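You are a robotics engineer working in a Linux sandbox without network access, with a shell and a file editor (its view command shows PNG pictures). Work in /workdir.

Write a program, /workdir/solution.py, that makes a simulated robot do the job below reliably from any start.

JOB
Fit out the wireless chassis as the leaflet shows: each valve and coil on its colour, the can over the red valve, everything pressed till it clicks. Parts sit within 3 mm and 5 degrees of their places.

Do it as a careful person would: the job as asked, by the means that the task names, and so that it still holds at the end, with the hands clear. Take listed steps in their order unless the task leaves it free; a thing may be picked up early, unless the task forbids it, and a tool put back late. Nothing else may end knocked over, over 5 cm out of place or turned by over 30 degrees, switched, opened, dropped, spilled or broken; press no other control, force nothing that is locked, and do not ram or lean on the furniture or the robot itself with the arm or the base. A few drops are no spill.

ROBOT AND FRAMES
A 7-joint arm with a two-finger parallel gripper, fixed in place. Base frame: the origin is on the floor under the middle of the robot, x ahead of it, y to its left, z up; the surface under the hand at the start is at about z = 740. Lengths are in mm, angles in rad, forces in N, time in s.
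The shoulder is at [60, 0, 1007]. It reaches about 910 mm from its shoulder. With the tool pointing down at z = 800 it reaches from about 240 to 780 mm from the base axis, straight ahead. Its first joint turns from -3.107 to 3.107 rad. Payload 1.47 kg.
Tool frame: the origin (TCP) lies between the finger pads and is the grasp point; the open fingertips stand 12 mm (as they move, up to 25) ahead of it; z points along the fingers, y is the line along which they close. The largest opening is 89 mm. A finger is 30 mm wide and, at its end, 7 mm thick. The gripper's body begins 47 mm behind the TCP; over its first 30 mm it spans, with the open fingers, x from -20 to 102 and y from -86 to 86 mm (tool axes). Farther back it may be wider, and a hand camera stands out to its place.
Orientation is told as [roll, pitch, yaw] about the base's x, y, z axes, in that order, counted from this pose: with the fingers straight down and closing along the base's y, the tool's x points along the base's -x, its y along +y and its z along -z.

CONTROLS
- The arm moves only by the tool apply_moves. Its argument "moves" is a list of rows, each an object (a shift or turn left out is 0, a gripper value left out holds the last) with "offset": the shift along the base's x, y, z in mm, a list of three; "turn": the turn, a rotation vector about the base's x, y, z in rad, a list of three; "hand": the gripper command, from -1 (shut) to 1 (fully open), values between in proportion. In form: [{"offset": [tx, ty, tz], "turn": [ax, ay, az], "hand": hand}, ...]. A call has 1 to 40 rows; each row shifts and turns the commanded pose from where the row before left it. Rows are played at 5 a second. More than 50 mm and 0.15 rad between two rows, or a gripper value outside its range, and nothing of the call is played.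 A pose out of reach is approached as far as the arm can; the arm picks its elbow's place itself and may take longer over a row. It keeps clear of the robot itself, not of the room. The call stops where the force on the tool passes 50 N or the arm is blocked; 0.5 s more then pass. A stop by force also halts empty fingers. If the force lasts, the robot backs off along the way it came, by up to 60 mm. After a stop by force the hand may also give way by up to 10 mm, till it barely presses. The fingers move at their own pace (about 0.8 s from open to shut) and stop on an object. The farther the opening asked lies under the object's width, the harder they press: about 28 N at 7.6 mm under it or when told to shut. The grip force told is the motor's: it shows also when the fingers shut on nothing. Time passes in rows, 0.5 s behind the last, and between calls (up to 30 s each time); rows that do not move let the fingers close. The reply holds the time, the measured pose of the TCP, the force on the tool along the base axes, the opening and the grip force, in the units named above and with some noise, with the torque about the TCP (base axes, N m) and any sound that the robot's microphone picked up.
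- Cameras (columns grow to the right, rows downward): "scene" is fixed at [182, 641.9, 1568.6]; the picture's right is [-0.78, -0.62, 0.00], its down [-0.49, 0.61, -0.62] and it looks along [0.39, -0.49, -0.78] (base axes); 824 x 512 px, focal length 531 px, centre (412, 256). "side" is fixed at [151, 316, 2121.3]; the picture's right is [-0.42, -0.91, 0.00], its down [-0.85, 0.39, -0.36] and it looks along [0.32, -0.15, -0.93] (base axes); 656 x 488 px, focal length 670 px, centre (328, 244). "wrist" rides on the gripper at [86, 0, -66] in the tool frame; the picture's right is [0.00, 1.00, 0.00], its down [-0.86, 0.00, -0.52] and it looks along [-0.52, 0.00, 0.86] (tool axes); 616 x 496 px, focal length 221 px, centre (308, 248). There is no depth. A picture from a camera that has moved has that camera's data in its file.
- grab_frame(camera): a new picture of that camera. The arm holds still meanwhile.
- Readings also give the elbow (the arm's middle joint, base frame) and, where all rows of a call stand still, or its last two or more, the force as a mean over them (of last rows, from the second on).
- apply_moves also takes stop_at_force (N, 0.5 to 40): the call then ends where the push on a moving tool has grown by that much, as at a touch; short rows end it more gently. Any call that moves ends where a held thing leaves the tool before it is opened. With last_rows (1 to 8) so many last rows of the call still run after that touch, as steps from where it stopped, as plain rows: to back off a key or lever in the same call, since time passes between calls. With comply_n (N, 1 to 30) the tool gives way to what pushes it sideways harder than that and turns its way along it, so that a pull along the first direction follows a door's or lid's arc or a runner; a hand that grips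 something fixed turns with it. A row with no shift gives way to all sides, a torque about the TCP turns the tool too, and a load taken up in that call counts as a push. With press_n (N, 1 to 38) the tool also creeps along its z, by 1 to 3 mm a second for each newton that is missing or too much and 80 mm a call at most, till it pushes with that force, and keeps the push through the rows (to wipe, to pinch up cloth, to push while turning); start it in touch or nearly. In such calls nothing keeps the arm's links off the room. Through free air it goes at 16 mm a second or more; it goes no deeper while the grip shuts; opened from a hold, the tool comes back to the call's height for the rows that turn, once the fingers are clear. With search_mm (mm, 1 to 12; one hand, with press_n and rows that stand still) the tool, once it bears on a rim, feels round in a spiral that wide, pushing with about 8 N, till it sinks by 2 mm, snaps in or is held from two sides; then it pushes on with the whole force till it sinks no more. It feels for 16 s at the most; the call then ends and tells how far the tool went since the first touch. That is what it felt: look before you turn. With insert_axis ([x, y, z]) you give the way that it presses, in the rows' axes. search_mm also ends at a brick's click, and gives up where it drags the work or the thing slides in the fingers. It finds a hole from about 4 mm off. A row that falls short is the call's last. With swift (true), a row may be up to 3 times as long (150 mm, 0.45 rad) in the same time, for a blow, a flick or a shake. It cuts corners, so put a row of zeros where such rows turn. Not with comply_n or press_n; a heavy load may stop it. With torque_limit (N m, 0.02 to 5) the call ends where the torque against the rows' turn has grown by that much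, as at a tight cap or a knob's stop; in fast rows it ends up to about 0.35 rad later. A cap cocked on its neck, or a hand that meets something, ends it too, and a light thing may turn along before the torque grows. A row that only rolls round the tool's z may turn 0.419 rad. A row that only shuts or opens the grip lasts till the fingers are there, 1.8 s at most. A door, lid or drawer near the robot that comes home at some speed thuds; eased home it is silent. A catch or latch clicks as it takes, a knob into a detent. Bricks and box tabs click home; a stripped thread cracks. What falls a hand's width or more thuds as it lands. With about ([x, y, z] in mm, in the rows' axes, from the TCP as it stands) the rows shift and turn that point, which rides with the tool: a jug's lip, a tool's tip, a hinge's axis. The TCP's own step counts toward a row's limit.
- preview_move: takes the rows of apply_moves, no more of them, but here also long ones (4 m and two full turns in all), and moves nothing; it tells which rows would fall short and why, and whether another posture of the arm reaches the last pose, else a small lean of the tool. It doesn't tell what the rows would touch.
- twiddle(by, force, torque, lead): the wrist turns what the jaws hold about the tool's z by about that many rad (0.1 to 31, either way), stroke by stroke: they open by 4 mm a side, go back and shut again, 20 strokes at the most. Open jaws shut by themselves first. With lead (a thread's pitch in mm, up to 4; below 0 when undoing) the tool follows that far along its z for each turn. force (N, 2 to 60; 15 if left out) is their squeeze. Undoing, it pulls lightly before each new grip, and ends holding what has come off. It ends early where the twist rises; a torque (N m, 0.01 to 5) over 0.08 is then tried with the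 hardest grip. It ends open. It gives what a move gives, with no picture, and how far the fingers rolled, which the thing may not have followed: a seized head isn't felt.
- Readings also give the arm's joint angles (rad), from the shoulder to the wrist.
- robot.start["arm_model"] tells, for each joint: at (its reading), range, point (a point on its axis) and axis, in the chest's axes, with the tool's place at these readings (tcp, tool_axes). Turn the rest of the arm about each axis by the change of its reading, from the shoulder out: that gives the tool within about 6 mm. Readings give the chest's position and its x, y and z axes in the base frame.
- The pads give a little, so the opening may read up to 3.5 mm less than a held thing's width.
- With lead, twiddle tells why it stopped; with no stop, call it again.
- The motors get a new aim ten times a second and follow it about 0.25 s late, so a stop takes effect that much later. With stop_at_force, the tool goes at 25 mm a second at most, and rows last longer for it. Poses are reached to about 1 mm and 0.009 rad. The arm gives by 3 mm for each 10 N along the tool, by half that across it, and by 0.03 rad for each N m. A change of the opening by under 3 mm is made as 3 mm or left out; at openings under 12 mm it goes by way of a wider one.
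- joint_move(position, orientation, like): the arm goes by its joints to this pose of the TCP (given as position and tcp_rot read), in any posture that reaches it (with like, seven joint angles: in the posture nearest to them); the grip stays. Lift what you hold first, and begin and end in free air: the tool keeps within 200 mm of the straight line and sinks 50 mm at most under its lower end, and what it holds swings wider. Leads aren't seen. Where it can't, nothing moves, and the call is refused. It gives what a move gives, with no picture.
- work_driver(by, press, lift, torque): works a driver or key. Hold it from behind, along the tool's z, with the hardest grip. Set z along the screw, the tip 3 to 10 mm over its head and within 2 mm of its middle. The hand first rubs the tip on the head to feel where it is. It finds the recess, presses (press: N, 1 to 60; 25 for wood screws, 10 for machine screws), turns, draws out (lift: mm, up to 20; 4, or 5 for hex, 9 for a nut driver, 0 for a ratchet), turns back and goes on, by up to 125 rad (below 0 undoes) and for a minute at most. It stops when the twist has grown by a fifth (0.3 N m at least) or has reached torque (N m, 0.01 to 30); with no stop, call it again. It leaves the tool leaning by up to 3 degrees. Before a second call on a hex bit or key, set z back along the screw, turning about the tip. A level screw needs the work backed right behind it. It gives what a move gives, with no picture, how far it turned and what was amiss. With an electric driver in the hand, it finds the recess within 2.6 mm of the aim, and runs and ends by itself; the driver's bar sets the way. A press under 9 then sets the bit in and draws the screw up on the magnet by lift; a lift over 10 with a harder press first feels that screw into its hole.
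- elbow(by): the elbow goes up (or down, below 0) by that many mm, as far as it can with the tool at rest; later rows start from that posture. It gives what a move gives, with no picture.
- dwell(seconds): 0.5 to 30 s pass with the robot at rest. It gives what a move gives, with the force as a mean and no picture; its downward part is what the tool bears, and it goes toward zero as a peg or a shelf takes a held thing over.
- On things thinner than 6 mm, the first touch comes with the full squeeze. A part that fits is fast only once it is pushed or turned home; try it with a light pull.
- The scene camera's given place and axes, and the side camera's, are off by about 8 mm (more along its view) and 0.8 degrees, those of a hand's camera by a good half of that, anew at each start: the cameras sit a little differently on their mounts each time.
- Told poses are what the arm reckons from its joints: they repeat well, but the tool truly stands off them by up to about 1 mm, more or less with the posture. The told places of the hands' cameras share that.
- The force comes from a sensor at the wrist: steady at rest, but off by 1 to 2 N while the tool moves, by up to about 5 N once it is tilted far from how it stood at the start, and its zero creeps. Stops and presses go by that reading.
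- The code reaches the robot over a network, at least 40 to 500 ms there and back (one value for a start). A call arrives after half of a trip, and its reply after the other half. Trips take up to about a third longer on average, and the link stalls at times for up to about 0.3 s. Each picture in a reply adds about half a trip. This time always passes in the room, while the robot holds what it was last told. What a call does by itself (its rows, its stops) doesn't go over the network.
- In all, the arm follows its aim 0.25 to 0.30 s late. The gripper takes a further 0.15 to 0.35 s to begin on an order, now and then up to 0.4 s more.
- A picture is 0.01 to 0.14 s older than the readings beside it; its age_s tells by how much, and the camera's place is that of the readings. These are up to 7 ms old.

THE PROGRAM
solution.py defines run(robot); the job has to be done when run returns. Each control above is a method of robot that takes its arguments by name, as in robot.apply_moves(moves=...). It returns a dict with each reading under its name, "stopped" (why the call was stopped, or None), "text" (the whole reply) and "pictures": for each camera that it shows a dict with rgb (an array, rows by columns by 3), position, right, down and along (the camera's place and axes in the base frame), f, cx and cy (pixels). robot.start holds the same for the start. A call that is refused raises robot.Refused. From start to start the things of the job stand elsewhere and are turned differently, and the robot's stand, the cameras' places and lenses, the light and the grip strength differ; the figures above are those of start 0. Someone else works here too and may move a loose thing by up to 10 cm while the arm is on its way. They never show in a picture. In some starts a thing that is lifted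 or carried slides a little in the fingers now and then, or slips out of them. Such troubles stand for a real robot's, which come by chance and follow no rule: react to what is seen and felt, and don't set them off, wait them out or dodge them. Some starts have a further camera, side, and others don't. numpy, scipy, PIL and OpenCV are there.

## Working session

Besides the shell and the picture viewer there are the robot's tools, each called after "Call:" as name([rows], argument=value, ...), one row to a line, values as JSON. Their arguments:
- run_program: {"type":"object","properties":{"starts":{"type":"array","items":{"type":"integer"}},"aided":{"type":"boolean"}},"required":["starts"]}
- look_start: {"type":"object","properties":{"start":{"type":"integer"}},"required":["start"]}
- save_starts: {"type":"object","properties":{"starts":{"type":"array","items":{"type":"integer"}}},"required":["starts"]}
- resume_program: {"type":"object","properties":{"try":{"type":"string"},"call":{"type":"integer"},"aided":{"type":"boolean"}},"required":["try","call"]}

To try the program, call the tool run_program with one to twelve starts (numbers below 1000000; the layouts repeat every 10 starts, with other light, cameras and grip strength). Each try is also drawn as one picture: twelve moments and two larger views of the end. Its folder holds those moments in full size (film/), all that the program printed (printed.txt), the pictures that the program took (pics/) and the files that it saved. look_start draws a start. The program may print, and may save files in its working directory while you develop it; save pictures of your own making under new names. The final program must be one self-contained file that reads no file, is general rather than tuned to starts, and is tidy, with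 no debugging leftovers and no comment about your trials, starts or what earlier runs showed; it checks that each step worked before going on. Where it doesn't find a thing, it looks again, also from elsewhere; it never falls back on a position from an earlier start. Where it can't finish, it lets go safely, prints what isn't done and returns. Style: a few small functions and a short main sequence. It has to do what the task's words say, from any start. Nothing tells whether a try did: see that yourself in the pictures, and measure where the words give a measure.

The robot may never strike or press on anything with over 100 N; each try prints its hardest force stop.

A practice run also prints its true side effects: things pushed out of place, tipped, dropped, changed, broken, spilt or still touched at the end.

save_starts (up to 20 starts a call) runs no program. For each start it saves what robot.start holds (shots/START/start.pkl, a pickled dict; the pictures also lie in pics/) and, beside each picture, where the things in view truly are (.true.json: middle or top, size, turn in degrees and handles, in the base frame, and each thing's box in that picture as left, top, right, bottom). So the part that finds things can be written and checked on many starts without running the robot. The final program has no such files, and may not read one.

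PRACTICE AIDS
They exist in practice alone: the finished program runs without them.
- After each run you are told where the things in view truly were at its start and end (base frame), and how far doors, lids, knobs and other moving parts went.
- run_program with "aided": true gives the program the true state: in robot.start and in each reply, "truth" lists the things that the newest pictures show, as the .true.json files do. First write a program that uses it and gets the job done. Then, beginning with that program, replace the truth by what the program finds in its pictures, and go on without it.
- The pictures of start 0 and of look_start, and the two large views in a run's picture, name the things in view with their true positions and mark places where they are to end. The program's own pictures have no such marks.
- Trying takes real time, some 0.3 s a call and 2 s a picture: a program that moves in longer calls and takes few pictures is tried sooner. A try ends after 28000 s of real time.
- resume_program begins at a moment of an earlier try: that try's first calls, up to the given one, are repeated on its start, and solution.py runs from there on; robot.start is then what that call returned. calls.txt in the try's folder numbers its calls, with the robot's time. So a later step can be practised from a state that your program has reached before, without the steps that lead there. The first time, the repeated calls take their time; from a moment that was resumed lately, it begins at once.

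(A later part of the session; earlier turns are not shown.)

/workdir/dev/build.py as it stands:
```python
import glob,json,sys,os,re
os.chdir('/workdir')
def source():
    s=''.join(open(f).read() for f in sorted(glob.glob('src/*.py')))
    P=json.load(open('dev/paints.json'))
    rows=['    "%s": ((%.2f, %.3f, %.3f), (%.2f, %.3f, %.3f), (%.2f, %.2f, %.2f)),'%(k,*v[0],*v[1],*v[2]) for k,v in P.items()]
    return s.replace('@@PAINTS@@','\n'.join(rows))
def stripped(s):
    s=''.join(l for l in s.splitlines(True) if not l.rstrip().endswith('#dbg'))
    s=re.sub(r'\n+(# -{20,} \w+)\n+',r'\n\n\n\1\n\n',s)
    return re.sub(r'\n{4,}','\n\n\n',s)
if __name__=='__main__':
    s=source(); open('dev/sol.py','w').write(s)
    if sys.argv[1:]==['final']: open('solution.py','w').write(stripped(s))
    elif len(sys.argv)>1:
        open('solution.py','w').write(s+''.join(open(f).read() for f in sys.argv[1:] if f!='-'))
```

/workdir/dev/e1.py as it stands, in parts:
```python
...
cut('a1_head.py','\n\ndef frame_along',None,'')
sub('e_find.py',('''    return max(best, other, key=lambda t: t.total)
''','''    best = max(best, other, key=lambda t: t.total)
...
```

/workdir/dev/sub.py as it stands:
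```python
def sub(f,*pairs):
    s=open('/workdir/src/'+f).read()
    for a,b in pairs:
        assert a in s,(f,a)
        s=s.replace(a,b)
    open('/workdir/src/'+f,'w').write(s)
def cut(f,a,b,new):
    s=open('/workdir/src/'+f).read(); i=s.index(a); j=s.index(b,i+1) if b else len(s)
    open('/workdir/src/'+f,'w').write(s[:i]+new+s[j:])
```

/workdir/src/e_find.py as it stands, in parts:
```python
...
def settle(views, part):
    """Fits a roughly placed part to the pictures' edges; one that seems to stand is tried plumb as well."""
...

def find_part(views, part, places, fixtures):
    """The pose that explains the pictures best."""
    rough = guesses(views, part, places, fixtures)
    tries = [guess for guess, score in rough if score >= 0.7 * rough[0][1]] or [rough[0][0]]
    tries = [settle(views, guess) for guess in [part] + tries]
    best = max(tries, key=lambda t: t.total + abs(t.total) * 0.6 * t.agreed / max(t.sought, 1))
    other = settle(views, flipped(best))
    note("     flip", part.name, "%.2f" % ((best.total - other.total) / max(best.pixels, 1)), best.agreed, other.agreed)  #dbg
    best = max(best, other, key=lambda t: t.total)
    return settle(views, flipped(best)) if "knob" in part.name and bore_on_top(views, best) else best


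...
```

```bash
cd /workdir && cat src/a1_head.py src/c_models.py src/f_arm.py src/g_cell.py
```

```text
"""Fits out the wireless chassis in the leaflet's order: knobs, coils, valves, can.

The hand camera is calibrated on the chassis, and all things are found by matching
shape models to its pictures. A part that lies, or is too far out, is first stood up
on a clear spot; then it is taken from above, measured in the hand and pressed home.
Lengths are in mm, angles in rad, forces in N.
"""
import copy
import itertools

import cv2
import numpy as np
from scipy.spatial.transform import Rotation

PI = np.pi
TABLE_Z = 740.0
X, Y, Z = np.eye(3)
TOOL_DOWN = np.diag([-1.0, 1.0, -1.0])


def turn(vector):
    return Rotation.from_rotvec(vector).as_matrix()


def about(axis, angles):
    return turn(np.multiply.outer(angles, axis))


def unit(v):
    return v / np.linalg.norm(v, axis=-1, keepdims=True).clip(1e-9)


def grid(*values):
    return np.stack(np.meshgrid(*values, indexing="ij"), -1).reshape(-1, len(values))


def rotate(R, v):
    return (R @ np.asarray(v, float)[..., None])[..., 0]

class Part(Thing):
    """A loose part; waist is the stretch (from, to, diameter) that the fingers may hold.

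    A squat part may be let go a little over the bench, where the fingers reach lower than it does.
    """

    def __init__(self, name, outline, waist, paint):
        self.length = max(o[0] for o in outline)
        self.radius = max(o[1] for o in outline)
        self.waist, self.paint = waist, PAINT[paint]
        self.fall = 6.0 if self.length < 2 * self.radius else 0.0
        body = Lathe(outline, -Z * self.length / 2)
        super().__init__(name, [body], min(9.0, self.length / 3))


def knob(name, r, paint):
    return Part(name, [(0, 0), (0, 3.5, "black"), (0, r, paint), (19, r, paint), (20, r - 0.8, paint),
                       (20, 0, paint)], (0, 20, 2 * r), paint)


def coil(length, paint):
    return Part(paint + " coil", [(0, 0), (0, 5.7, "black"), (0, 14.6, "brown"), (7, 14.8, "brown"), (7.5, 15.4, paint),
                                  (length - 5, 15.4, paint), (length - 4.5, 14.8, paint), (length, 14.4, "brown"),
                                  (length, 11, "brown"), (length, 0, paint)], (0, length, 30), paint)


def metal_valve(paint):
    return Part(paint + " valve", [(0, 0), (0, 13, "black"), (16.5, 13, "black"), (22, 15.2, paint), (49, 15.2, paint),
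                                   (58, 11.3, paint), (66, 10.7, paint), (69.5, 4.2, paint), (78, 4.2, "brass"),
                                   (78, 0, "brass")], (22, 49, 30), paint)


def glass_valve(name, base, bulb, waist):
    return Part(name, [(0, 0), (0, 13, base), (17, 13, base)] + [(z, r, "glass") for z, r in bulb],
                waist, "glass")


PARTS = [
    knob("large knob", 18.3, "cream"), knob("small knob", 13.4, "brown"), knob("other small knob", 13.4, "brown"),
    coil(40, "orange"), coil(50, "green"),
    metal_valve("grey"), metal_valve("gold"), metal_valve("red"),
    glass_valve("slim valve", "blue", [(21, 14.1), (72, 14.1), (80, 10.3), (84, 0)], (22, 70, 28)),
    glass_valve("large valve", "cream", [(30, 15.6), (48, 20.3), (58, 20.3), (70, 15), (82, 13.8), (88, 9), (90, 0)],
                (46, 60, 41)),
    Part("can", [(60, 0), (0, 21, "inside"), (0, 22, "tin"), (70, 22, "mirror"), (74, 18, "tin"), (74, 13.3, "tin"),
                 (74, 0, "inside")], (0, 68, 44), "tin"),
]
DECK = 45.0
SEATS = {
    "large knob": (0, -64), "small knob": (-101, -64), "other small knob": (101, -64),
    "orange coil": (20.1, 62.9), "green coil": (-118.9, 66.9),
    "grey valve": (-46.5, -1.5), "gold valve": (-50.4, 63), "red valve": (-119, 4.5),
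    "slim valve": (108.7, -7.6), "large valve": (30.1, -3.5),
}
SEAT_PAINTS = {"grey valve": "slate", "gold valve": "gold", "red valve": "red", "slim valve": "blue",
               "large valve": "cream", "orange coil": "orange", "green coil": "green"}


def fitting(name):
    """The shaft, peg or socket on the chassis that takes this part."""
    paint = SEAT_PAINTS.get(name)
    if "knob" in name:
        outlines = [(0, 7), (1.7, 7, "brass"), (1.7, 2.8, "brass")], [(1.7, 2.8), (14, 2.8, "tin"), (14, 0, "tin")]
    elif "coil" in name:
        outlines = ([(0, 19.1), (0.8, 19.1, paint), (0.8, 5.4, paint)],
                    [(0.8, 5.4), (18.4, 5.4, "brass"), (18.4, 0, "brass")])
    else:
        outlines = ([(0, 23.4), (0.8, 23.4, paint), (0.8, 18.3, paint)],
                    [(0.8, 18.3), (10.5, 18.3, "brown"), (10.5, 13.9, "brown"), (1.2, 13.9, "brown"), (1.2, 0, paint)])
    return [Lathe(outline, (*SEATS[name], DECK)) for outline in outlines]


CHASSIS = Thing("chassis", [Block((-155, -95, 0), (155, 95, DECK), "steel"),
                            Block((72, 50, DECK), (140, 76, 104), "black"),
                            Block((84, 36, DECK + 12), (128, 90, 92), "gold")]
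                + [solid for name in SEATS for solid in fitting(name)], 20.0)
RACK = Thing("rack", [Block((-90, -62, 0), (90, 62, 10), "wood")], 16.0)
LEAFLET = Thing("leaflet", [Block((-210, -96 + 12 * k, 33 * k), (210, 96, 33 * k + 33), "paper")
                            for k in range(8)], 40.0)
LEAFLET_ROOM = Thing("leaflet", [Block((-222, -86 + 12 * k, 33 * k), (222, 140, 33 * k + 33), "hidden")
                                 for k in range(8)], 400.0)
SPEAKER = Thing("loudspeaker", [Block((-120, -65, 0), (120, 65, 240), "teak")], 30.0)


# ---------------------------------------------------------------- arm

class Arm:
    """Kinematics for many postures at once."""

    def __init__(self, start):
        model, chest, origin = start["arm_model"], np.array(start["chest axes"]).T, start["chest position"]
        self.at = np.array(model["at"])
        self.low, self.high = np.array(model["range"]).T + [[0.15], [-0.15]]
        self.high[5] = 2.2
        self.points, self.axes = np.array(model["point"]) @ chest.T + origin, unit(np.array(model["axis"]) @ chest.T)
        self.p = chest @ model["tcp"] + origin
        self.R = Rotation.from_matrix(chest @ np.array(model["tool_axes"]).T).as_matrix()

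    def forward(self, q):
        """Tool positions and axes, and the joints' points and axes."""
        R, shift, points, axes = np.eye(3)[None], np.zeros((len(q), 3)), [], []
        for point, axis, angle in zip(self.points, self.axes, (q - self.at).T):
            points.append(R @ point + shift)
            R = R @ about(axis, angle)
            axes.append(R @ axis)
            shift = points[-1] - R @ point
        return R @ self.p + shift, R @ self.R, np.stack(points, 1), np.stack(axes, 1)

    def offset(self, p):
        return (p - self.points[0])[..., :2]

    def radius(self, p):
        return np.linalg.norm(self.offset(p), axis=-1)

    def bearing(self, p):
        return np.arctan2(*self.offset(p).T[::-1])

    def inverse(self, p, R, q=None):
        """Elbow-up postures for these poses, and whether they reach them."""
        if q is None:
            q = np.tile([0, 0.3, 0, 1.6, 0, 1.2, 0.0], (len(p), 1))
            q[:, 0] = self.bearing(p)
            rest = self.forward(q)[1].swapaxes(1, 2) @ R
            q[:, 6] = np.arctan2(rest[:, 1, 0] - rest[:, 0, 1], rest[:, 0, 0] + rest[:, 1, 1])
        for k in range(24):
            tcp, axes, points, hinges = self.forward(q)
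            error = np.hstack([(p - tcp) / 300, Rotation.from_matrix(R @ axes.swapaxes(1, 2)).as_rotvec()])
            Jt = np.concatenate([np.cross(hinges, tcp[:, None] - points) / 300, hinges], 2)
            J, pull = Jt.swapaxes(1, 2), -0.5 * q * np.eye(7)[2] * (k < 18)
            step = pull + rotate(Jt @ np.linalg.inv(J @ Jt + 1e-3 * np.eye(6)), error - rotate(J, pull))
            q = np.clip(q + step / (np.abs(step).max(1, keepdims=True) / 0.4).clip(1), self.low, self.high)
        return q, (np.linalg.norm(error, axis=1) < 0.003) & (q[:, 3] > 0.45)

    def balls(self, q):
        """Centres and radii of balls that cover the wrist, forearm and elbow."""
        points, axes = self.forward(q)[2:]
        forearm = points[:, 4, None] - axes[:, 4, None] * np.arange(0, 350, 68)[:, None]
        return np.concatenate([forearm, points[:, 3, None]], 1), np.array([58, 52, 50, 50, 55, 60, 70])


def strain(q):
    """A cost for postures that fold the elbow far or bring the hand's roll near its end."""
    return 8 * (q[..., 3] - 2.7).clip(0) + 2 * (np.abs(q[..., 6]) - 2.4).clip(0)


def finger_balls(opening):
    """Rows of (x, y, z, radius) in the tool frame that cover the fingers and their links."""
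    tip, w = finger_tip(opening), opening / 2
    one = [(x, w + 3.5, tip - z, 4) for x in (-11.8, -4, 4, 11.8) for z in (3.2, 12, 22, 33)]
    links = (7, 16, 8), (7, 28, 8), (8, 39, 11), (15, 49, 14), (28, 60, 13), (38, 72, 13)
    one += [(0, w + y, tip - z, r) for y, z, r in links]
    return np.vstack([one, np.multiply(one, [1, -1, 1, 1])])


BODY_BALLS = np.array([(x, y, -54, 8) for x in (-14, 5, 23) for y in (-44, -22, 0, 22, 44)]
                      + [(4, y, -76, 29) for y in (-26, 0, 26)]
                      + [(0, y, z, r) for y in (-17, 17) for z, r in ((-105, 36), (-140, 39))]
                      + [(0, 0, z, 46) for z in (-170, -215, -260)] + [(-42, 0, -99, 28), (58, 0, -104, 14)], float)


def part_balls(part):
    reach = max(part.length / 2 - part.radius, 0)
    centres = part.world(np.outer(np.linspace(-reach, reach, 5), Z))
    return np.column_stack([centres, np.full(5, part.radius * 1.25)])


def place_balls(balls, p, R):
    return p[:, None] + balls[:, :3] @ R.swapaxes(1, 2), balls[:, 3]


def gaps(centres, radii, things):
    """For each row of balls, the least gap to the things."""
    gap = np.full(len(centres), np.inf)
    for thing in things:
        size = max(np.linalg.norm(np.abs(s.middle) + s.half) for s in thing.solids)
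        near = np.linalg.norm(centres - thing.p, axis=-1) - radii < size + 45
        apart = np.full(near.shape, np.inf)
        apart[near] = thing.distance(centres[near])
        gap = np.minimum(gap, (apart - radii).min(1))
    return gap


class Setback(Exception):
    """A step did not work out, and has to be begun again from a fresh look."""


class Cell:
    """The robot, and what is known of the things round it."""

    def __init__(self, robot):
        self.robot, self.arm, self.heard = robot, Arm(robot.start), ""
        self.read(robot.start)
        self.camera = Camera(robot.start["pictures"]["wrist"], self.p, self.R)
        self.fixtures, self.parts, self.seated, self.doubted = {}, {}, set(), set()
        self.held, self.misjudged, self.surveyed, self.blocked = None, np.zeros(3), False, []

    def read(self, reply):
        self.p = np.array(reply["position"], float)
        self.R = Rotation.from_euler("xyz", reply["tcp_rot"]).as_matrix() @ TOOL_DOWN
        self.q, self.opening = np.array(reply["joint angles"], float), reply["grip_width"]
        self.force, self.stopped = np.array(reply["wrist_force"], float), reply["stopped"]
        self.heard += str(reply.get("heard", ""))
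        extra = {k: v for k, v in reply.items() if k not in KNOWN_KEYS and not k.startswith("stopped")}  #dbg
        if extra or self.stopped: note("   reply", (self.stopped or "").split(";")[0].replace("the force on the tool changed by as much as was asked", "touch"), extra or "")  #dbg
        self.truth = reply.get("truth")  #dbg
        self.reply = reply  #dbg

    def things(self, but=None):
        return [t for t in (*self.fixtures.values(), *self.parts.values()) if t.name != but]

    def in_sight(self, but=None):
        held = [] if self.held is None or self.held.name == but else [in_base(self.held, self.p, self.R)]
        return self.things(but) + held

    def loose(self):
        return [part for part in self.parts.values() if part.name not in self.seated]

    def neighbours(self, part):
        """The other loose parts close to this one, the nearest first."""
        apart = {other.name: np.linalg.norm(other.p - part.p) for other in self.loose() if other.name != part.name}
        return [name for name in sorted(apart, key=apart.get) if apart[name] < 130]

    def lens(self):
        """The hand camera's true place and axes in the tool frame."""
        camera = self.camera
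        return camera.p + camera.R @ camera.error[:3], camera.R @ turn(camera.error[3:])

    def body_balls(self):
        eye, axes = self.lens()
        return np.vstack([BODY_BALLS, [*(eye - 13 * axes[:, 2]), 22]])

    def hand_balls(self, opening):
        return np.vstack([finger_balls(opening), self.body_balls()])

    def room(self, centres, radii, but=None):
        """For each row of balls, the gap to the things and the bench's sides, and that to its top."""
        gap = gaps(centres, radii, self.things(but))
        if self.camera.bench is not None:
            (_, right), (_, left) = self.camera.bench
            gap = np.minimum(gap, (np.minimum(centres[..., 1] - right, left - centres[..., 1]) + 40 - radii).min(1))
        return gap, (centres[..., 2] - radii).min(1) - TABLE_Z

    def photo(self):
        reply = self.robot.grab_frame(camera="wrist")
        self.truth = reply.get("truth")  #dbg
        view = View(reply["pictures"]["wrist"], self.camera, self.opening)
        self.shots = view.index = getattr(self, "shots", 0) + 1; view.opening = self.opening  #dbg
        return view

    def call(self, control, **arguments):
        try:
            self.read(control(**arguments))
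        except self.robot.Refused:
            note("   refused", self.q, str(__import__("sys").exc_info()[1])[:60])  #dbg
            return False
        self.check_hold()
        return True

    def play(self, rows, **options):
        if not self.call(self.robot.apply_moves, moves=rows, **options):
            raise Setback("a move was refused")

    def check_hold(self):
        if self.held is not None and (self.opening < 0.5 * self.held.width or "left the tool" in str(self.stopped)):
            note("   slip at", self.p.round(), self.opening)  #dbg
            name, self.held = self.held.name, None
            raise Setback(f"the {name} slipped out of the fingers")

    def follow(self, places, axes, step, **options):
        """Moves the tool through these poses along straight lines, by at most a step in a row."""
        rows, p0, R0 = [], self.p, self.R
        for p, R in zip(places, axes):
            shift, spin = p - p0, Rotation.from_matrix(R @ R0.T).as_rotvec()
            n = int(np.ceil(max(np.linalg.norm(shift) / step, np.linalg.norm(spin) / 0.12, 1)))
            rows += [{"offset": (shift / n).tolist(), "turn": (spin / n).tolist()}] * n
            p0, R0 = p, R
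        for k in range(0, len(rows), 40):
            self.play(rows[k:k + 40], **options)
            if self.stopped:
                break

    def slide(self, p, R=None, step=20.0, **options):
        self.follow([p], [self.R if R is None else R], step, **options)

    def set_opening(self, opening):
        self.play([{"hand": float(np.clip(opening / 44.3 - 1, -1, 1))}, {}])

    def clearance(self, p, R):
        """The gap between the hand with its load and the things, and its height over the bench."""
        balls = self.hand_balls(self.opening)
        return self.room(*place_balls(balls if self.held is None else np.vstack([balls, part_balls(self.held)]), p, R))

    def clear_way(self, start, end):
        """Whether a move by the joints stays near the straight line and clear of everything."""
        share = np.linspace(0, 1, 4 + int(np.abs(end - start).max() / 0.04))
        q = start + share[:, None] * (end - start)
        p, R = self.arm.forward(q)[:2]
        off_line = np.linalg.norm(p[:, None] - np.linspace(p[0], p[-1], 30), axis=-1).min(1)
        gap = np.min([*self.clearance(p, R), *self.room(*self.arm.balls(q))], 0)
        from_ends = np.minimum(share, 1 - share) * np.abs(end - start).max()
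        return ((gap > np.minimum(35, 2 + 100 * from_ends))[1:-1].all()
                and off_line.max() < 185 and p[:, 2].min() > min(p[0, 2], p[-1, 2]) - 45)

    def route(self, goal):
        """Postures that lead to the goal without touching anything, or None."""
        ends = np.array([self.q, goal])
        p, R = self.arm.forward(ends)[:2]
        ways = [[goal]]
        for rise in (70, 140, 240):
            inward = np.c_[unit(self.arm.offset(p)), [0, 0]] * (self.arm.radius(p)[:, None] > 600) * rise / 2
            (first, last), reached = self.arm.inverse(p + rise * Z - inward, R, ends)
            ways += [[first, goal]] * int(reached[0]) + [[last, goal]] * int(reached[1])
            ways += [[first, last, goal], [first, (first + last) / 2, last, goal]] * int(reached.all())
        first, last = (np.r_[q[0], -0.2, 0, 1.9, 0, 1.2, q[6]] for q in ends)
        ways += [[first, goal], [last, goal], [first, last, goal], [first, (first + last) / 2, last, goal]]
        return next((way for way in ways if all(map(self.clear_way, [self.q] + way, way))), None)

    def low_path(self, goal):
        """Tool poses that lead straight to a posture, no higher than need be; or None."""
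        load = np.zeros(3) if self.held is None else self.held.p
        ends, axes = self.arm.forward(np.array([self.q, goal]))[:2]
        n = 3 + int(max(np.linalg.norm(ends[1] - ends[0]) / 15, np.abs(goal - self.q).max() / 0.09))
        q = np.linspace(self.q, goal, n)
        R = self.arm.forward(q)[1]
        p = np.linspace(*(ends + axes @ load), n) - R @ load
        sink = self.clearance(p, R)[1] - 10
        p[:, 2] -= sink.clip(None, 0) if self.held is None else sink
        needed = p[:, 2].copy()
        for lift in range(0, 250, 8):
            needed = np.where(self.clearance(p + lift * Z, R)[0] < 14, p[:, 2] + lift + 8, needed)
        needed[[0, -1]] = np.maximum(needed[[0, -1]], ends[:, 2])
        apart = np.abs(np.subtract.outer(np.arange(n), np.arange(n)))
        p[:, 2] = (needed - 12 * (apart - 1).clip(0)).max(1)
        q, reached = self.arm.inverse(p, R, q)
        if reached.all() and np.abs(np.diff(q, axis=0)).max() < 0.5 and np.min(self.room(*self.arm.balls(q))) > 10:
            note("   low path", n, "top", (self.clearance(p, R)[1].max()).round())  #dbg
            return [*p, ends[1]], [*R, axes[1]]

    def go_straight(self, goal):
        path = self.low_path(goal)
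        if path is None:
            return False
        self.follow(*path, step=20.0)
        if self.stopped or np.linalg.norm(self.p - path[0][-1]) > 5: note("   straight fell short", self.p.round(), path[0][-1].round(), self.q)  #dbg
        if self.stopped:
            raise Setback("the arm was stopped on its way")
        return np.linalg.norm(self.p - path[0][-1]) < 5

    def go_by_joints(self, goal):
        way = self.route(goal)
        if way is None or self.held: note("   route", way and len(way), self.q)  #dbg
        for q in way or []:
            p, R = (a[0] for a in self.arm.forward(q[None])[:2])
            angles = Rotation.from_matrix(R @ TOOL_DOWN).as_euler("xyz")
            if not self.call(self.robot.joint_move, position=p.tolist(), orientation=angles.tolist(), like=q.tolist()):
                return False
            if np.linalg.norm(self.p - p) > 8:
                raise Setback("the arm was stopped on its way")
        return way is not None

    def travel(self, goals):
        """Goes to the first of these postures that it finds a way to, low and slowly if a part is held.

        Returns the posture's number, or None.
        """
        ways = (self.go_by_joints, self.go_straight) if self.held is None else (self.go_straight, self.go_by_joints)
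        for stuck in (False, True) if len(goals) else ():
            if stuck:
                self.slide(self.p + 40 * Z * (self.p[2] < TABLE_Z + 250), step=5.0, stop_at_force=5)
            if abs(self.q[2]) > 0.3:
                before = self.q, self.p  #dbg
                self.call(self.robot.elbow, by=200)
                note("   elbow", before[0].round(2), self.q.round(2), (self.p - before[1]).round(1))  #dbg
            for way, k in itertools.product(ways, range(len(goals))):
                if way(goals[k]):
                    return k
        return None
```

```bash
cd /workdir && cat src/h_look.py src/i_plan.py
```

```text
# ---------------------------------------------------------------- looking

def aimed(cell, target, distance, yaw, lean):
    """Tool poses that have the target well in the hand camera's picture; yaw 0 puts the camera outward."""
    R = about(Z, cell.arm.bearing(target) + PI + yaw) @ about(Y, lean) @ TOOL_DOWN
    eye, axes = cell.lens()
    sight = R @ axes @ about(X, 0.3) @ Z
    return target - np.asarray(distance)[..., None] * sight - R @ eye, R, sight


def shoot(cell, target, distance, yaw, lean):
    """One picture from just this direction, as a list that is empty if the arm can't get there."""
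    p, R, _ = aimed(cell, target, distance, yaw, lean)
    q, reached = cell.arm.inverse(p[None], R[None])
    return [cell.photo()] if cell.travel(q[reached]) is not None else []


def sweep(cell, yaw=0.0):
    """Pictures of the whole bench."""
    views = []
    stops = [(430, -0.75), (680, -0.5), (680, 0.05), (680, 0.6), (430, 0.8), (430, 0.0)]
    for radius, bearing in stops:
        target = cell.arm.points[0] * [1, 1, 0] + about(Z, bearing) @ X * radius + Z * TABLE_Z
        views += shoot(cell, target, 400.0, yaw, 0.3)
    for y in (440.0, -440.0):
        views += shoot(cell, np.array([880.0, y, TABLE_Z]), 470.0, 0.0, 0.95)
    return views


def close_views(cell, part):
    """Two pictures of a part from well differing, unobstructed directions that show its ends."""
    distances, yaws, leans = grid([195.0, 255.0], np.radians(np.arange(-150, 151, 30)), np.arange(-0.5, 1.0, 0.2)).T
    p, R, sight = aimed(cell, part.p, distances, yaws, leans)
    q, usable = cell.arm.inverse(p, R)
    usable &= np.min([*cell.clearance(p, R), *cell.room(*cell.arm.balls(q))], 0) > 25
    line = part.p - sight[:, None] * np.arange(25, 160, 15)[:, None]
    cost = distances / 25 + 3 * (gaps(line, 12.0, cell.things(part.name)) < 0) + 6 * (sight[:, 2] + 0.8).clip(0)
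    cost += 6 * (0.5 - np.abs(sight @ part.R[:, 2])).clip(0) + strain(q)
    views = []
    for _ in range(2):
        order = [k for k in np.argsort(cost + 0.7 * np.abs(q - cell.q).max(1)) if usable[k]][:10]
        reached = cell.travel(q[order])
        if reached is not None:
            views.append(cell.photo())
            cost += 40 * (sight @ sight[order[reached]] - 0.72).clip(0)
    if not views:
        raise Setback(f"the arm found no way to look at the {part.name}")
    return views


def place_chassis(cell, chassis):
    cell.fixtures["chassis"] = chassis
    for name in cell.seated:
        cell.parts[name] = cell.parts[name].at(seat_pose(cell, name)[0], np.eye(3))


def calibrate(cell, views):
    """Finds the chassis, and with it where the hand camera truly sits."""
    for view in views:
        view.clear()
    chassis = find_fixture(views, CHASSIS, ((300, -400), (780, 400)), np.arange(36) * PI / 18)
    place_chassis(cell, chassis)
    close = []
    for yaw, lean in ((0, 0.2), (1.5, -0.15), (1.5, 0.65), (2.7, 0.2), (-1.5, 0.65), (-1.5, -0.15)):
        close += shoot(cell, chassis.world(Z * DECK), 260.0, yaw, lean)
    views = views + [view.clear() for view in close]
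    chassis = fit(views, chassis, (20, 20, 1, 0, 0, 0.1), (14, 10, 7, 5, 3, 2, 2),
                  camera_spread=(10, 10, 10, 0.02, 0.02, 0.02))
    note("calibrated", cell.camera.error.round(3), chassis.p.round(1), chassis.agreed, len(views))  #dbg
    if len(close) < 4 or chassis.agreed < (250 - 12 * len(cell.seated)) * len(views):
        raise Setback("the chassis was not made out")
    place_chassis(cell, chassis)


def find_fixtures(cell, views):
    wanted = ((LEAFLET, ((780, -400), (1060, 400)), np.radians(np.arange(-130, -49, 10))),
              (SPEAKER, ((800, -750), (1060, 750)), np.radians(np.arange(-130, -49, 10))),
              (RACK, ((300, -600), (850, 600)), np.radians(np.arange(0, 180, 10))))
    for thing, area, yaws in wanted:
        for view in views:
            view.expect(cell.things(thing.name))
        found = find_fixture(views, thing, area, yaws)
        cell.fixtures[thing.name] = LEAFLET_ROOM.at(found.p, found.R) if thing is LEAFLET else found


def find_missing(cell, views):
    """Searches the whole bench for the parts whose places aren't known."""
    for view in views:
        view.expect(cell.things())
    (x0, y0), (x1, y1) = cell.camera.bench
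    places = grid(np.arange(x0 + 10, min(x1, 960), 8.0), np.arange(y0 + 10, y1 - 10, 8.0))
    missing = [part for part in PARTS if part.name not in cell.parts]
    found = find_all(views, missing, places, list(cell.fixtures.values()))
    cell.parts.update({name: part for name, part in found.items() if convincing(part)})
    for part in found.values(): report(cell, "survey", part); dump(cell, "survey", views, part)  #dbg


def convincing(part):
    share = 0.28 if part.paint == PAINT["glass"] else 0.36
    return part.total > part.pixels > 150 and part.agreed > share * part.sought


def absent(part):
    return part.total < -1.5 * part.pixels


def survey(cell):
    """Calibrates the camera and finds everything."""
    cell.set_opening(89)
    views = sweep(cell)
    if len(views) < 5:
        raise Setback("the arm found no way to look over the bench")
    cell.camera.likelihood = likelihoods(bench_colour(views[:6]))
    cell.colour = bench_colour(views[:6])  #dbg
    cell.camera.bench = bench_bounds(views)
    for view in views:
        view.clear()
    find_fixtures(cell, views)
    calibrate(cell, views)
    find_fixtures(cell, views)
    note("fixtures", cell.camera.bench.ravel(), [(t.name, *map(int, t.p[:2]), int(np.degrees(np.arctan2(t.R[1, 0], t.R[0, 0])))) for t in cell.fixtures.values()])  #dbg
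    cell.parts = {name: cell.parts[name] for name in cell.seated}
    find_missing(cell, views)
    cell.surveyed = True


def moved_parts(cell, views):
    """The loose parts that should show in these pictures but don't."""
    for view in views:
        view.expect([thing for thing in cell.in_sight() if thing not in cell.loose()])
    near = [part for part in cell.loose() if min(np.linalg.norm(part.p - view.told[0]) for view in views) < 400]
    marks = {part.name: quality(views, part) for part in near}
    if any(p > 300 and t < 1.0 * p for t, p in marks.values()): note("   near", {n: (round(float(t / p), 1), p) for n, (t, p) in marks.items() if p > 300 and t < 1.0 * p})  #dbg
    return {name for name, (total, pixels) in marks.items() if pixels > 300 and total < 0.5 * pixels}


def refind(cell, views, name):
    """Finds a part near where it was; returns how far it is from there, or inf."""
    last = cell.parts[name]
    for view in views:
        view.expect(cell.in_sight(name))
    for reach in (24, 130):
        part = find_part(views, last, around(last.p, reach), list(cell.fixtures.values()))
        report(cell, f"look{reach}", part); dump(cell, "look", views, part)  #dbg
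        if convincing(part):
            cell.parts[name] = part
            return np.linalg.norm(part.p - last.p)
    return np.inf


def inspect(cell, name):
    """Looks closely at a part till two looks agree; forgets its place if they don't."""
    for _ in range(3):
        views = close_views(cell, cell.parts[name])
        cell.doubted |= moved_parts(cell, views)
        shift = refind(cell, views, name)
        if shift < 20:
            return
        if shift == np.inf:
            break
    del cell.parts[name]


def locate(cell, name):
    """Takes a close look at a part and at those in doubt, and searches the bench for any that are missing."""
    cell.set_opening(89)
    for yaw in (0.0, 0.9, -0.9):
        cell.doubted.add(name)
        checked = set()
        while unchecked := sorted((cell.doubted - checked) & set(cell.parts), key=name.__eq__):
            checked.add(unchecked[0])
            inspect(cell, unchecked[0])
        cell.doubted.clear()
        part = cell.parts.get(name)
        if len(cell.parts) < len(PARTS):
            find_missing(cell, sweep(cell, yaw))
        if part is not None:
            return part
    raise Setback(f"the {name} is not to be seen")


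def check_surroundings(cell, view):
    """Makes sure that none of the loose parts in this picture has turned up in another place."""
    suspects = moved_parts(cell, [view])
    cell.doubted |= suspects
    for name in suspects:
        if 10 < refind(cell, [view], name) < np.inf:
            raise Setback(f"the {name} has moved")

# ---------------------------------------------------------------- planning

BACK_OFF, HOVER = 65.0, 14.0
STAND_SLANTS = np.radians([-45, -40, -35, -30, -15, 0, 20, 35, 42, 50, 54, 58, 62, 66, 70])
LAY_SLANTS = np.radians(np.r_[-150, -140, -130:-117:4, -110:-20:10, 60:151:10])


def seat_pose(cell, name):
    """Where a part's middle is to end, and how far it goes over or into its fitting."""
    part = next(part for part in PARTS if part.name == name)
    floor, depth = {"knob": (1.4, 9.5), "coil": (1.2, 16.8), "valve": (1.4, 8.2), "can": (0.8, 9.7)}[name.split()[-1]]
    where = SEATS["red valve" if name == "can" else name]
    return cell.fixtures["chassis"].world([*where, DECK + floor + part.length / 2]), depth


def hand_heights(cell, width, p, R):
    """The lowest z of the fingers, as they close on this width, and of the rest of the hand."""
    groups = np.vstack([finger_balls(width), finger_balls(min(width + 20, 89))]), cell.body_balls()
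    return np.array([(place_balls(balls, p, R)[0][..., 2] - balls[:, 3]).min(1) for balls in groups])


def hand_room(cell, name, width, spare, p, R):
    """The hand's least gap to the other things, as it comes in open and closes."""
    opened = cell.hand_balls(min(width + spare, 89))
    balls = np.vstack([finger_balls(width)] + [opened - [0, 0, back, 0] for back in (0, 20, 42, BACK_OFF)])
    return cell.room(*place_balls(balls, p, R), name)[0]


def side_grips(cell, part, slants, standing):
    """Ways to hold a part by its sides: tool places and axes in the part's frame, and their merits.

    A slant of 0 holds it from its top; above 0 the part's top leans toward the camera.
    The hand has to stay above the bench when the part is set down, standing or lying.
    """
    low, high, width = part.waist
    stations = np.arange(low - 8, high + 13, 4.0 if part.length > 25 else 1.5)
    holds = grid(slants, stations, (-2, 0, 2, 4, 6, 8, 10, 13, 16), (0, -7, 7))
    slant, station, bite, aside = holds[(holds[:, 0] == 0) | (holds[:, 3] == 0)].T
    R = about(Y, slant) @ TOOL_DOWN
    p = np.outer(station - part.length / 2, Z) + np.outer(aside, X) - R[:, :, 2] * (finger_tip(width) - bite)[:, None]
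    axis = np.outer(np.linspace(low, high, 41) - part.length / 2, Z)
    local = (axis - p[:, None]) @ R
    inside = np.minimum(15 - np.abs(local[..., 0]), 18 - np.abs(local[..., 2] - finger_tip(width) + 18))
    contact = (inside > 1).mean(1) * (high - low)
    off_middle = np.abs((inside > 1) @ axis[:, 2]) / (inside > 1).sum(1).clip(1)
    palm = part.at(np.zeros(3), np.eye(3)).distance(place_balls(BODY_BALLS, p, R)[0]) - BODY_BALLS[:, 3]
    keep = (contact >= min(11, 0.4 * part.length)) & (palm.min(1) > 8) & (inside.max(1) > 4.5)
    merit = contact.clip(0, 24) / 8 + inside.max(1).clip(0, 11) / 3 - off_middle / 20 - np.abs(aside) / 3
    down = about(Y, 0 * slant if standing else -np.sign(slant) * PI / 2)
    middle = part.length / 2 if standing else part.radius
    fingers, body = hand_heights(cell, width, rotate(down, p), down @ R) + middle
    keep &= (fingers > 3 - part.fall) & (body > 8)
    merit += body.clip(None, 20) / 10 + fingers.clip(None, 3) / 2
    return p[keep], R[keep], merit[keep]


def side_grasps(cell, part, slants, standing):
    """The same in the base frame, from all round a standing part or from above a lying one."""
    p, R, merit = side_grips(cell, part, slants, standing)
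    rolls = np.arange(24) * PI / 12
    if abs(part.R[2, 2]) < 0.7:
        rolls = np.arctan2(*part.R[2, 1::-1]) + grid((0, PI), (-0.35, -0.18, 0, 0.18, 0.35)).sum(1)
    g, k = grid(np.arange(len(p)), np.arange(len(rolls))).T
    rolls = about(Z, rolls)[k]
    return part.world(rotate(rolls, p[g])), part.R @ rolls @ R[g], merit[g], part.waist[2]


def end_grasps(part):
    """Grasps that close on the two ends of a part."""
    side, roll, bite, aside = grid((-PI / 2, PI / 2), np.arange(36) * PI / 18, (2, 5, 8, 11), (0, -7, 7)).T
    R = part.R @ about(Z, roll) @ about(X, side)
    p = part.p + R[:, :, 0] * aside[:, None] - R[:, :, 2] * (finger_tip(part.length) - bite)[:, None]
    return p, R, (bite - np.abs(aside)) / 3, part.length


def reachable(cell, p, R):
    """Postures a little before these poses, and whether the arm can go in and up again from there."""
    q, fine = cell.arm.inverse(p, R)
    lifted = cell.arm.inverse(p + 50 * Z, R, q)[1]
    before, backed = cell.arm.inverse(p - BACK_OFF * R[:, :, 2], R, q)
    return before, fine & lifted & backed & (np.min(cell.room(*cell.arm.balls(q)), 0) > 15)


def pick_options(cell, part, grasps):
    """Those of the grasps that are feasible, best first."""
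    p, R, merit, width = grasps
    fingers, body = hand_heights(cell, width, p, R) - TABLE_Z
    merit = merit + fingers.clip(None, 4) / 2 + body.clip(None, 20) / 10 - 4 * np.abs(R[:, 2, 1])
    for place, axes in cell.blocked:
        merit -= 4 * (np.linalg.norm(p - place, axis=1) < 25) * (np.einsum("ijk,jk->i", R, axes) > 2.9)
    alike = {}
    for i in np.argsort(-merit):
        if R[i, 2, 2] < -0.3 and fingers[i] > 1.5 and body[i] > 8:
            alike.setdefault(tuple(R[i].round(2).flat), []).append(i)
    alike = list(alike.values())
    if not alike:
        return []
    in_reach = cell.arm.inverse(*(a[[group[0] for group in alike]] for a in (p, R)))[1]
    keep = np.array([i for group, fine in zip(alike, in_reach) if fine for i in group[:3] + group[3::5]], int)
    options = []
    for spare, penalty in ((18, 0.0), (9, 1.0)) if len(keep) else ():
        gap = hand_room(cell, part.name, width, spare, p[keep], R[keep])
        score = merit[keep] + gap.clip(None, 10) / 4 - penalty
        best = [i for i in np.argsort(-score) if gap[i] > 1][:300]
        if best:
            q, fine = reachable(cell, p[keep[best]], R[keep[best]])
            options += [dict(p=p[keep[i]], R=R[keep[i]], q=q[k], width=width, spare=spare,
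                             score=score[i] - strain(q[k])) for k, i in enumerate(best) if fine[k]]
    return sorted(options, key=lambda option: -option["score"])


def in_tool(part, p, R, width):
    """The part as it would be held: its pose in the tool frame, and the width between the pads."""
    held = part.at(R.T @ (part.p - p), R.T @ part.R)
    held.width = width
    return held


def in_base(held, p, R):
    return held.at(p + R @ held.p, R @ held.R)


def carrying(held, middles, yaws, upright=True):
    """Tool poses that have a held part standing, or lying under the hand, at these places."""
    axis, back = held.R[:, 2], -Z - 0.01 * X
    side = unit(np.cross(axis, back))
    R = about(Z, yaws) @ about(Y, 0.0 if upright else -PI / 2) @ np.array([np.cross(side, axis), side, axis])
    return middles - R @ held.p, R


def drop_options(cell, held, upright, near, q, slack=0.0):
    """Feasible poses to set a held part down on a clear spot, standing or lying, best first."""
    (x0, y0), (_, y1) = cell.camera.bench
    spots = grid(np.arange(x0 + 90, 760, 30.0), np.arange(y0 + 110, y1 - 110, 30.0), [TABLE_Z + 10])
    spots = spots[(cell.arm.radius(spots) > 340) & (cell.arm.radius(spots) < 640)]
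    free = np.min([thing.distance(spots) for thing in cell.things(held.name)], 0) - held.length / 2 * (not upright)
    merit = free.clip(None, 110) / 25 - np.linalg.norm((spots - near)[:, :2], axis=1) / 120
    merit -= np.abs(cell.arm.radius(spots) - 500) / 150
    spots[:, 2] = TABLE_Z + (held.length / 2 if upright else held.radius)
    spot, yaw = grid(np.argsort(-np.where(free > 45, merit, -np.inf))[:60], np.arange(12)).T
    p, R = carrying(held, spots[spot], yaw * PI / 6, upright)
    gap = hand_room(cell, held.name, held.width, 30, p, R)
    fingers, body = hand_heights(cell, held.width, p, R) - TABLE_Z
    score = merit[spot] + gap.clip(None, 40) / 15
    if not upright:
        score -= 2.5 * np.abs(((R @ held.R[:, 2])[:, :2] * unit(cell.arm.offset(p))).sum(1))
    keep = np.nonzero((gap > 14) & (fingers > 2 - slack - held.fall) & (body > 7 - slack) & (free[spot] > 45))[0]
    keep = keep[np.argsort(-score[keep])][:250]
    if not len(keep):
        return []
    fine = reachable(cell, p[keep], R[keep])[1]
    above, reached = cell.arm.inverse(p[keep] + 18 * Z, R[keep])
    score = score[keep] - 0.4 * np.abs(above - q).max(1) - 0.5 * np.abs(above[:, 4]) - strain(above)
    return [dict(p=p[keep[i]], R=R[keep[i]], q=above[i]) for i in np.argsort(-score) if fine[i] and reached[i]]


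def seat_options(cell, held, q):
    """Feasible poses that have a held part on its seat, best first."""
    middle, depth = seat_pose(cell, held.name)
    p, R = carrying(held, middle, np.arange(36) * PI / 18)
    gap = hand_room(cell, held.name, held.width, 10, p, R)
    above, reached = cell.arm.inverse(p + (depth + HOVER + (70 if held.name == "can" else 0)) * Z, R)
    score = gap.clip(None, 12) / 3 - 0.3 * np.abs(above - q).max(1) - strain(above)
    fine = reached & reachable(cell, p, R)[1] & (gap > 1)
    return [dict(p=p[i], R=R[i], q=above[i], gap=gap[i]) for i in np.argsort(-score) if fine[i]]


def plan(cell, part, goals=("seat", "stand", "lay")):
    """Grasps for the next step with a part, and which of the goals they serve; none if it is boxed in."""
    upright = part.R[2, 2] > 0.9
    ways = [("seat", lambda: side_grasps(cell, part, [0.0], True))] * int(upright)
    ways += [("stand", lambda: side_grasps(cell, part, STAND_SLANTS, True)),
             ("lay", lambda: side_grasps(cell, part, LAY_SLANTS, False))]
    ways += [("lay", lambda: end_grasps(part))] * int(part.length < 80)
    for goal, grasps in ways:
        options, verdicts = [], {}
        for option in pick_options(cell, part, grasps()) if goal in goals else ():
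            held = in_tool(part, option["p"], option["R"], option["width"])
            key = tuple(np.r_[held.p, held.R[:, 2]].round(1))
            if key not in verdicts and len(verdicts) < 10:
                verdicts[key] = bool(seat_options(cell, held, option["q"]) if goal == "seat" else
                                     drop_options(cell, held, goal == "stand", part.p, option["q"]))
            if verdicts.get(key):
                options.append(option)
            if len(options) == 4:
                break
        if options:
            return options, goal
    return [], None


def resting_places(cell, held, upright, near, q):
    """Poses to set a held part down; first comes one from which it can be taken a step further."""
    options = drop_options(cell, held, upright, near, q, 5.0)
    goals = ("seat",) if upright else ("stand",)
    handy = (option for option in options[:45:3] if plan(cell, in_base(held, option["p"], option["R"]), goals)[0])
    return [*itertools.islice(handy, 1), *options]
```

```bash
cd /workdir && cat src/j_act.py
```

```text
# ---------------------------------------------------------------- handling

def first_reached(cell, options):
    reached = cell.travel([option["q"] for option in options[:10]])
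    if reached is None:
        raise Setback("the arm found no way there")
    return options[reached]


def centred(held):
    """A held part as the flat pads align it."""
    axis = held.R[:, 2]
    aligned = Y * np.sign(axis[1]) if abs(axis[1]) > 0.7 else unit(axis * [1, 0, 1])
    return held.at(held.p * [1, 0, 1], turn(np.cross(axis, aligned)) @ held.R)


def seen_in_hand(view, part):
    """The held part fitted to a picture: slid down a little at most, unless another hold suits far better."""
    R = view.hand.R
    moves = grid(np.arange(-16, 17, 4.0), [0], np.arange(-8, 37, 4.0), np.arange(-1.5, 1.6, 0.15))
    p, axes = part.p + moves[:, :3] @ R.T, about(R[:, 1], moves[:, 3]) @ part.R
    k = evidence([view], part.skin, p, axes).argmax()
    near = rated([view], fit([view], part, (0.5, 0.3, 4, 0, 0.003, 0), (10, 6, 3, 2), R))
    others = [rated([view], fit([view], guess, (3, 0.7, 3, 0, 0.05, 0), (10, 6, 3, 2), R))
              for guess in (part, part.at(p[k], axes[k]))]
    better = [other for other in others
              if convincing(other) and other.total > 1.15 * near.total and other.agreed > 1.3 * near.agreed]
    return max(better, key=lambda other: other.total, default=near)


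def take_hold(cell, part, width):
    """Notes where the part sits in the shut fingers, and by how much a single picture misjudges that."""
    del cell.parts[part.name]
    cell.held = centred(in_tool(part, cell.p, cell.R, width))
    part, view = in_base(cell.held, cell.p, cell.R), cell.photo().expect(cell.things())
    report(cell, "  held", part); dump(cell, "held", [view], part)  #dbg
    cell.misjudged = ((seen_in_hand(view, part).p - part.p) @ cell.R).clip(-3, 3)
    note("     misjudged", cell.misjudged.round(1))  #dbg


def measure_held(cell):
    """Looks how the part has slid in the fingers; returns the picture."""
    view, p = cell.photo().expect(cell.things()), cell.p + cell.R @ cell.misjudged
    part = seen_in_hand(view, in_base(cell.held, p, cell.R))
    before = cell.held  #dbg
    cell.held = in_tool(part, p, cell.R, cell.held.width)
    report(cell, "in hand", part.at(part.p - cell.R @ cell.misjudged, part.R)); dump(cell, "hand", [view], part)  #dbg
    note("     slid", (cell.held.p - before.p).round(1), np.degrees(np.cross(before.R[:, 2], cell.held.R[:, 2])[1]).round(1), cell.opening)  #dbg
    return view


def carry(cell, options):
    """Takes the held part to one of the options for it, planning anew if it has slid far on the way.

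    Returns the option, the place of the part's middle there, and a picture.
    """
    for _ in range(3):
        planned, option = cell.held, first_reached(cell, options(cell, cell.held, cell.q))
        view = measure_held(cell)
        if np.linalg.norm(cell.held.p - planned.p) < 7 and cell.held.R[:, 2] @ planned.R[:, 2] > 0.995:
            return option, in_base(planned, option["p"], option["R"]).p, view
    raise Setback(f"the {cell.held.name} keeps sliding in the fingers")


def pick_up(cell, part, options):
    """Takes a part by the first of these grasps that the arm gets to, and lifts it."""
    cell.set_opening(options[0]["width"] + options[0]["spare"])
    grasp = first_reached(cell, [option for option in options if option["spare"] == options[0]["spare"]])
    p, R, width = grasp["p"], grasp["R"], grasp["width"]
    check_surroundings(cell, cell.photo())
    cell.slide(p - 10 * R[:, 2], R, step=4.0, stop_at_force=5)
    if not cell.stopped:
        cell.slide(p, R, step=1.5, stop_at_force=5)
    note("   at grasp", (R.T @ (cell.p - p)).round(1), cell.force, "slant %.0f" % np.degrees(np.arctan2(*(in_tool(part, p, R, 0).R[[0, 2], 2] * [1, -1]))), "spare", grasp["spare"])  #dbg
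    if np.linalg.norm(cell.p - p) > 4:
        cell.blocked.append((p, R))
        cell.doubted.update(cell.neighbours(part))
        cell.slide(p - BACK_OFF * R[:, 2], R)
        raise Setback(f"the fingers met something on their way to the {part.name}")
    cell.set_opening(0)
    note("   closed", cell.opening, cell.force, cell.reply["finger_force"])  #dbg
    if abs(cell.opening - width + 1) > 4:
        let_go(cell, width + grasp["spare"])
        raise Setback(f"the fingers did not close on the {part.name} as they should")
    take_hold(cell, part, width)
    cell.slide(cell.p + 15 * Z, step=5.0)


def let_go(cell, opening):
    if cell.held is not None:
        cell.parts[cell.held.name], cell.held = in_base(cell.held, cell.p, cell.R), None
    cell.set_opening(opening)
    cell.slide(cell.p - BACK_OFF * cell.R[:, 2], step=10.0)


def same_heading(cell, R, middle, upright=True):
    """The tool pose near the axes R that has the held part at this place."""
    p, axes = carrying(cell.held, middle, np.arange(360) * PI / 180, upright)
    k = np.einsum("ijk,jk->i", axes, R).argmax()
    return p[k], axes[k]


def lower(cell, p, R, above):
    """Goes down to a touch that is expected at this pose or a little above it; returns how far above."""
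    cell.slide(p + above * Z, R, step=5.0, stop_at_force=5)
    for attempt in range(4):
        before = cell.p[2]
        cell.slide(p - 12 * Z, R, step=1.0, stop_at_force=3)
        note("   touched", (cell.p - p).round(1), cell.force)  #dbg
        if cell.p[2] < p[2] + 3 or (attempt and before - cell.p[2] < 1.5):
            break
    return cell.p[2] - p[2]


def put_down(cell, upright):
    """Sets the held part on a clear spot of the bench, standing or lying."""
    spot, middle, view = carry(cell, lambda cell, held, q: resting_places(cell, held, upright, cell.p, q))
    check_surroundings(cell, view)
    lower(cell, *same_heading(cell, spot["R"], middle, upright), 10)
    let_go(cell, cell.held.width + 30)


def sight_chassis(cell, view):
    """Corrects the chassis by a picture that also shows the held part, so that their errors cancel."""
    chassis = fit([view.expect(cell.in_sight("chassis"))], cell.fixtures["chassis"], (3, 3, 0, 0, 0, 0.01), (6, 3, 2))
    note("   chassis", (chassis.p - cell.fixtures["chassis"].p).round(1), chassis.agreed, "%.2f" % (chassis.agreed / max(chassis.sought, 1)))  #dbg
    if chassis.agreed < 0.15 * chassis.sought:
        cell.surveyed = False
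        raise Setback("the chassis is not where it was")
    place_chassis(cell, chassis)


def press(cell, force):
    """Presses straight down; the arm yields outward under the load, so it is drawn in meanwhile."""
    inward = -0.2 * (force - cell.force[2]) * unit(cell.arm.offset(cell.p))
    cell.play([{"offset": [*(inward / 4).tolist(), 0.0]}] * 4 + [{}] * 3, press_n=force)


def ease_off(cell):
    """Gives way to a sideways load, so that nothing springs when the fingers open."""
    for _ in range(3):
        if np.linalg.norm(cell.force[:2]) > 3:
            cell.play([{"offset": (0.17 * cell.force * [1, 1, 0]).tolist()}, {}])
            note("   eased", cell.force)  #dbg


def insert(cell):
    """Works the held part onto its fitting and lets go of it there."""
    name, width = cell.held.name, cell.held.width
    for _ in range(4):
        option, _, view = carry(cell, seat_options)
        if absent(cell.held):
            raise Setback(f"the {name} does not sit in the fingers as it should")
        sight_chassis(cell, view)
        hover, (middle, depth) = cell.p[2], seat_pose(cell, name)
        p, R = same_heading(cell, option["R"], middle)
        cell.slide([*p[:2], hover], R)
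        cell.heard = ""
        touch = lower(cell, p, R, depth + 6)
        on_rim = touch > depth - 3
        if on_rim:
            cell.play([{}] * 6, press_n=22, search_mm=5)
        else:
            press(cell, 22)
        note("   pressed", (cell.p - p).round(1), cell.force, cell.reply.get("mean force"), "gap", option["gap"].round(), "rim" * int(on_rim))  #dbg
        ease_off(cell)
        measure_held(cell)
        off = in_base(cell.held, cell.p, cell.R).p - middle
        note("   off", off.round(1), cell.heard)  #dbg
        sunk = off[2] < max(depth / 2, 4.8) or off[2] < min(touch - 0.7 * depth, depth)
        if "snap" in cell.heard or (sunk and np.linalg.norm(off[:2]) < 12):
            spares = [spare for spare in (30, 24, 17) if hand_room(cell, name, width, spare, p[None], R[None])[0] > 2]
            return let_go(cell, width + max(spares, default=10))
        cell.slide([*cell.p[:2], hover], step=10.0)
    raise Setback(f"the {name} does not go onto its fitting")


def press_home(cell, part):
    """Presses on top of a part with the fingertips, harder and harder, till it clicks."""
    opening = 28 if part.name == "can" else 0
    R = about(Z, np.arctan2(-cell.R[0, 1], cell.R[1, 1])) @ TOOL_DOWN
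    p = part.p + (part.length / 2 + finger_tip(opening)) * Z
    cell.slide(p + 25 * Z, R)
    cell.set_opening(opening)
    if -4 < lower(cell, p, R, 11) < 7:
        for force in (24, 38):
            if "snap" not in cell.heard:
                press(cell, force)
                note("   top", force, (cell.p - p).round(1), cell.force, cell.reply.get("mean force"), cell.heard)  #dbg
        if "snap" not in cell.heard:
            cell.slide(cell.p - 5 * Z, step=0.4, stop_at_force=9)
            note("   top hard", (cell.p - p).round(1), cell.force, cell.heard)  #dbg
    cell.slide(p + 50 * Z, step=10.0)
    if "snap" not in cell.heard:
        raise Setback(f"the {part.name} did not click")


def confirm_seated(cell, name):
    """Presses a part home unless it has clicked already, and looks whether it has stayed on its seat."""
    part = cell.parts[name] = cell.parts[name].at(seat_pose(cell, name)[0], np.eye(3))
    if "snap" not in cell.heard:
        press_home(cell, part)
    if rated([cell.photo().expect(cell.things(name))], part).total < 0:
        inspect(cell, name)
        if name not in cell.parts or np.linalg.norm(cell.parts[name].p - part.p) > 7:
            raise Setback(f"the {name} has not stayed on its seat")
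    note("  SEATED", name, cell.heard, "q %.1f" % (part.total / max(part.pixels, 1)), part.pixels)  #dbg
    report(cell, "model", part)  #dbg
    cell.parts[name] = part
    cell.seated.add(name)


def make_room(cell, part):
    """Helps with a part that can't be grasped: moves it elsewhere though it is upside down, or else a neighbour."""
    others = (locate(cell, name) for name in cell.neighbours(part))
    for other in itertools.chain([part], others):
        other = flipped(other) if other.R[2, 2] < -0.9 else other
        options, goal = plan(cell, other, ("stand", "lay"))
        note("  first", other.name, goal)  #dbg
        if options:
            pick_up(cell, other, options)
            return put_down(cell, goal == "stand")
    raise Setback(f"there is no way to take hold of the {part.name}")


def advance(cell, name):
    """Takes a part one step nearer to its seat."""
    part = locate(cell, name)
    options, goal = plan(cell, part)
    note(name, goal)  #dbg
    if not options:
        return make_room(cell, part)
    pick_up(cell, part, options)
    if goal == "seat":
        insert(cell)
        confirm_seated(cell, name)
    else:
        put_down(cell, goal == "stand")


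def tried(step, cell, *arguments):
    """Runs a step and tells whether it went without a setback."""
    try:
        step(cell, *arguments)
    except Setback as setback:
        note("SETBACK", setback)  #dbg
        print(f"Setback: {setback}.")
        return False
    return True


def set_down_here(cell):
    cell.slide([*cell.p[:2], TABLE_Z], step=2.0, stop_at_force=4)
    let_go(cell, cell.held.width + 20)


def free_hand(cell):
    """Sets down a part that is still held after a setback: on a clear spot if it can, else right below."""
    for step, *arguments in ((put_down, True), (put_down, False), (put_down, False), (set_down_here,)):
        if cell.held is not None:
            tried(step, cell, *arguments)


def fit_part(cell, name):
    """Works on a part till it is seated; repeated setbacks call for a fresh survey."""
    setbacks = 0
    for _ in range(24):
        if not (cell.surveyed or tried(survey, cell)) or not tried(advance, cell, name):
            free_hand(cell)
            setbacks += 1
            cell.surveyed &= setbacks % 4 != 0
        if name in cell.seated or setbacks > 9:
            break


def withdraw(cell):
    cell.slide(cell.p + 100 * Z)


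def run(robot):
    cell = Cell(robot)
    for part in PARTS:
        if cell.held is None and (part.name != "can" or "red valve" in cell.seated):
            fit_part(cell, part.name)
    tried(withdraw, cell)
    undone = [part.name for part in PARTS if part.name not in cell.seated]
    note("END", undone)  #dbg
    print("Not done: " + ", ".join(undone) + "." if undone else "All parts are pressed home.")
```

```bash
cd /workdir/dev && export OMP_NUM_THREADS=1 OPENBLAS_NUM_THREADS=1 && python3 - <<'E'
from sub import sub
sub('e_find.py',
('''def find_part(views, part, places, fixtures):''','''def plausibility(part):
    """How well a pose suits the pictures; a squat part hardly rests on its edge."""
    on_edge = part.fall > 0 and 0.3 < abs(part.R[2, 2]) < 0.85
    return part.total + abs(part.total) * (0.6 * part.agreed / max(part.sought, 1) - 0.4 * on_edge)


def find_part(views, part, places, fixtures):'''),
('''    tries = [settle(views, guess) for guess in [part] + tries]
    best = max(tries, key=lambda t: t.total + abs(t.total) * 0.6 * t.agreed / max(t.sought, 1))
''','''    best = max((settle(views, guess) for guess in [part] + tries), key=plausibility)
'''))
E
cd .. && python3 dev/build.py && ls runs | tr '\n' ' '; ls runs/016*/ | head -20
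```

```text
002_start1 003_start0 004_start7 006_start4 007_start0 008_start0 008_start3 008_start9 009_start0 009_start3 009_start6 009_start9 010_start0 010_start2 010_start3 010_start6 010_start7 010_start9 011_start20 011_start21 011_start22 011_start23 011_start24 011_start25 011_start26 011_start27 011_start28 011_start29 012_start30 012_start31 012_start32 012_start33 012_start34 012_start35 012_start36 012_start37 012_start38 012_start39 013_start35 014_start40 014_start41 014_start42 014_start43 014_start44 014_start45 014_start46 014_start47 014_start48 014_start49 015_start50 015_start51 015_start52 015_start53 015_start54 015_start55 015_start56 015_start57 015_start58 015_start59 016_start50 016_start51 016_start59 016_start61 016_start62 016_start63 016_start67 016_start71 runs/016_start50/:
calls.txt
film
film.png
log.txt
pics
printed.txt
solution.py
states.pkl

runs/016_start51/:
calls.txt
film
film.png
log.txt
pics
printed.txt
solution.py
states.pkl
```

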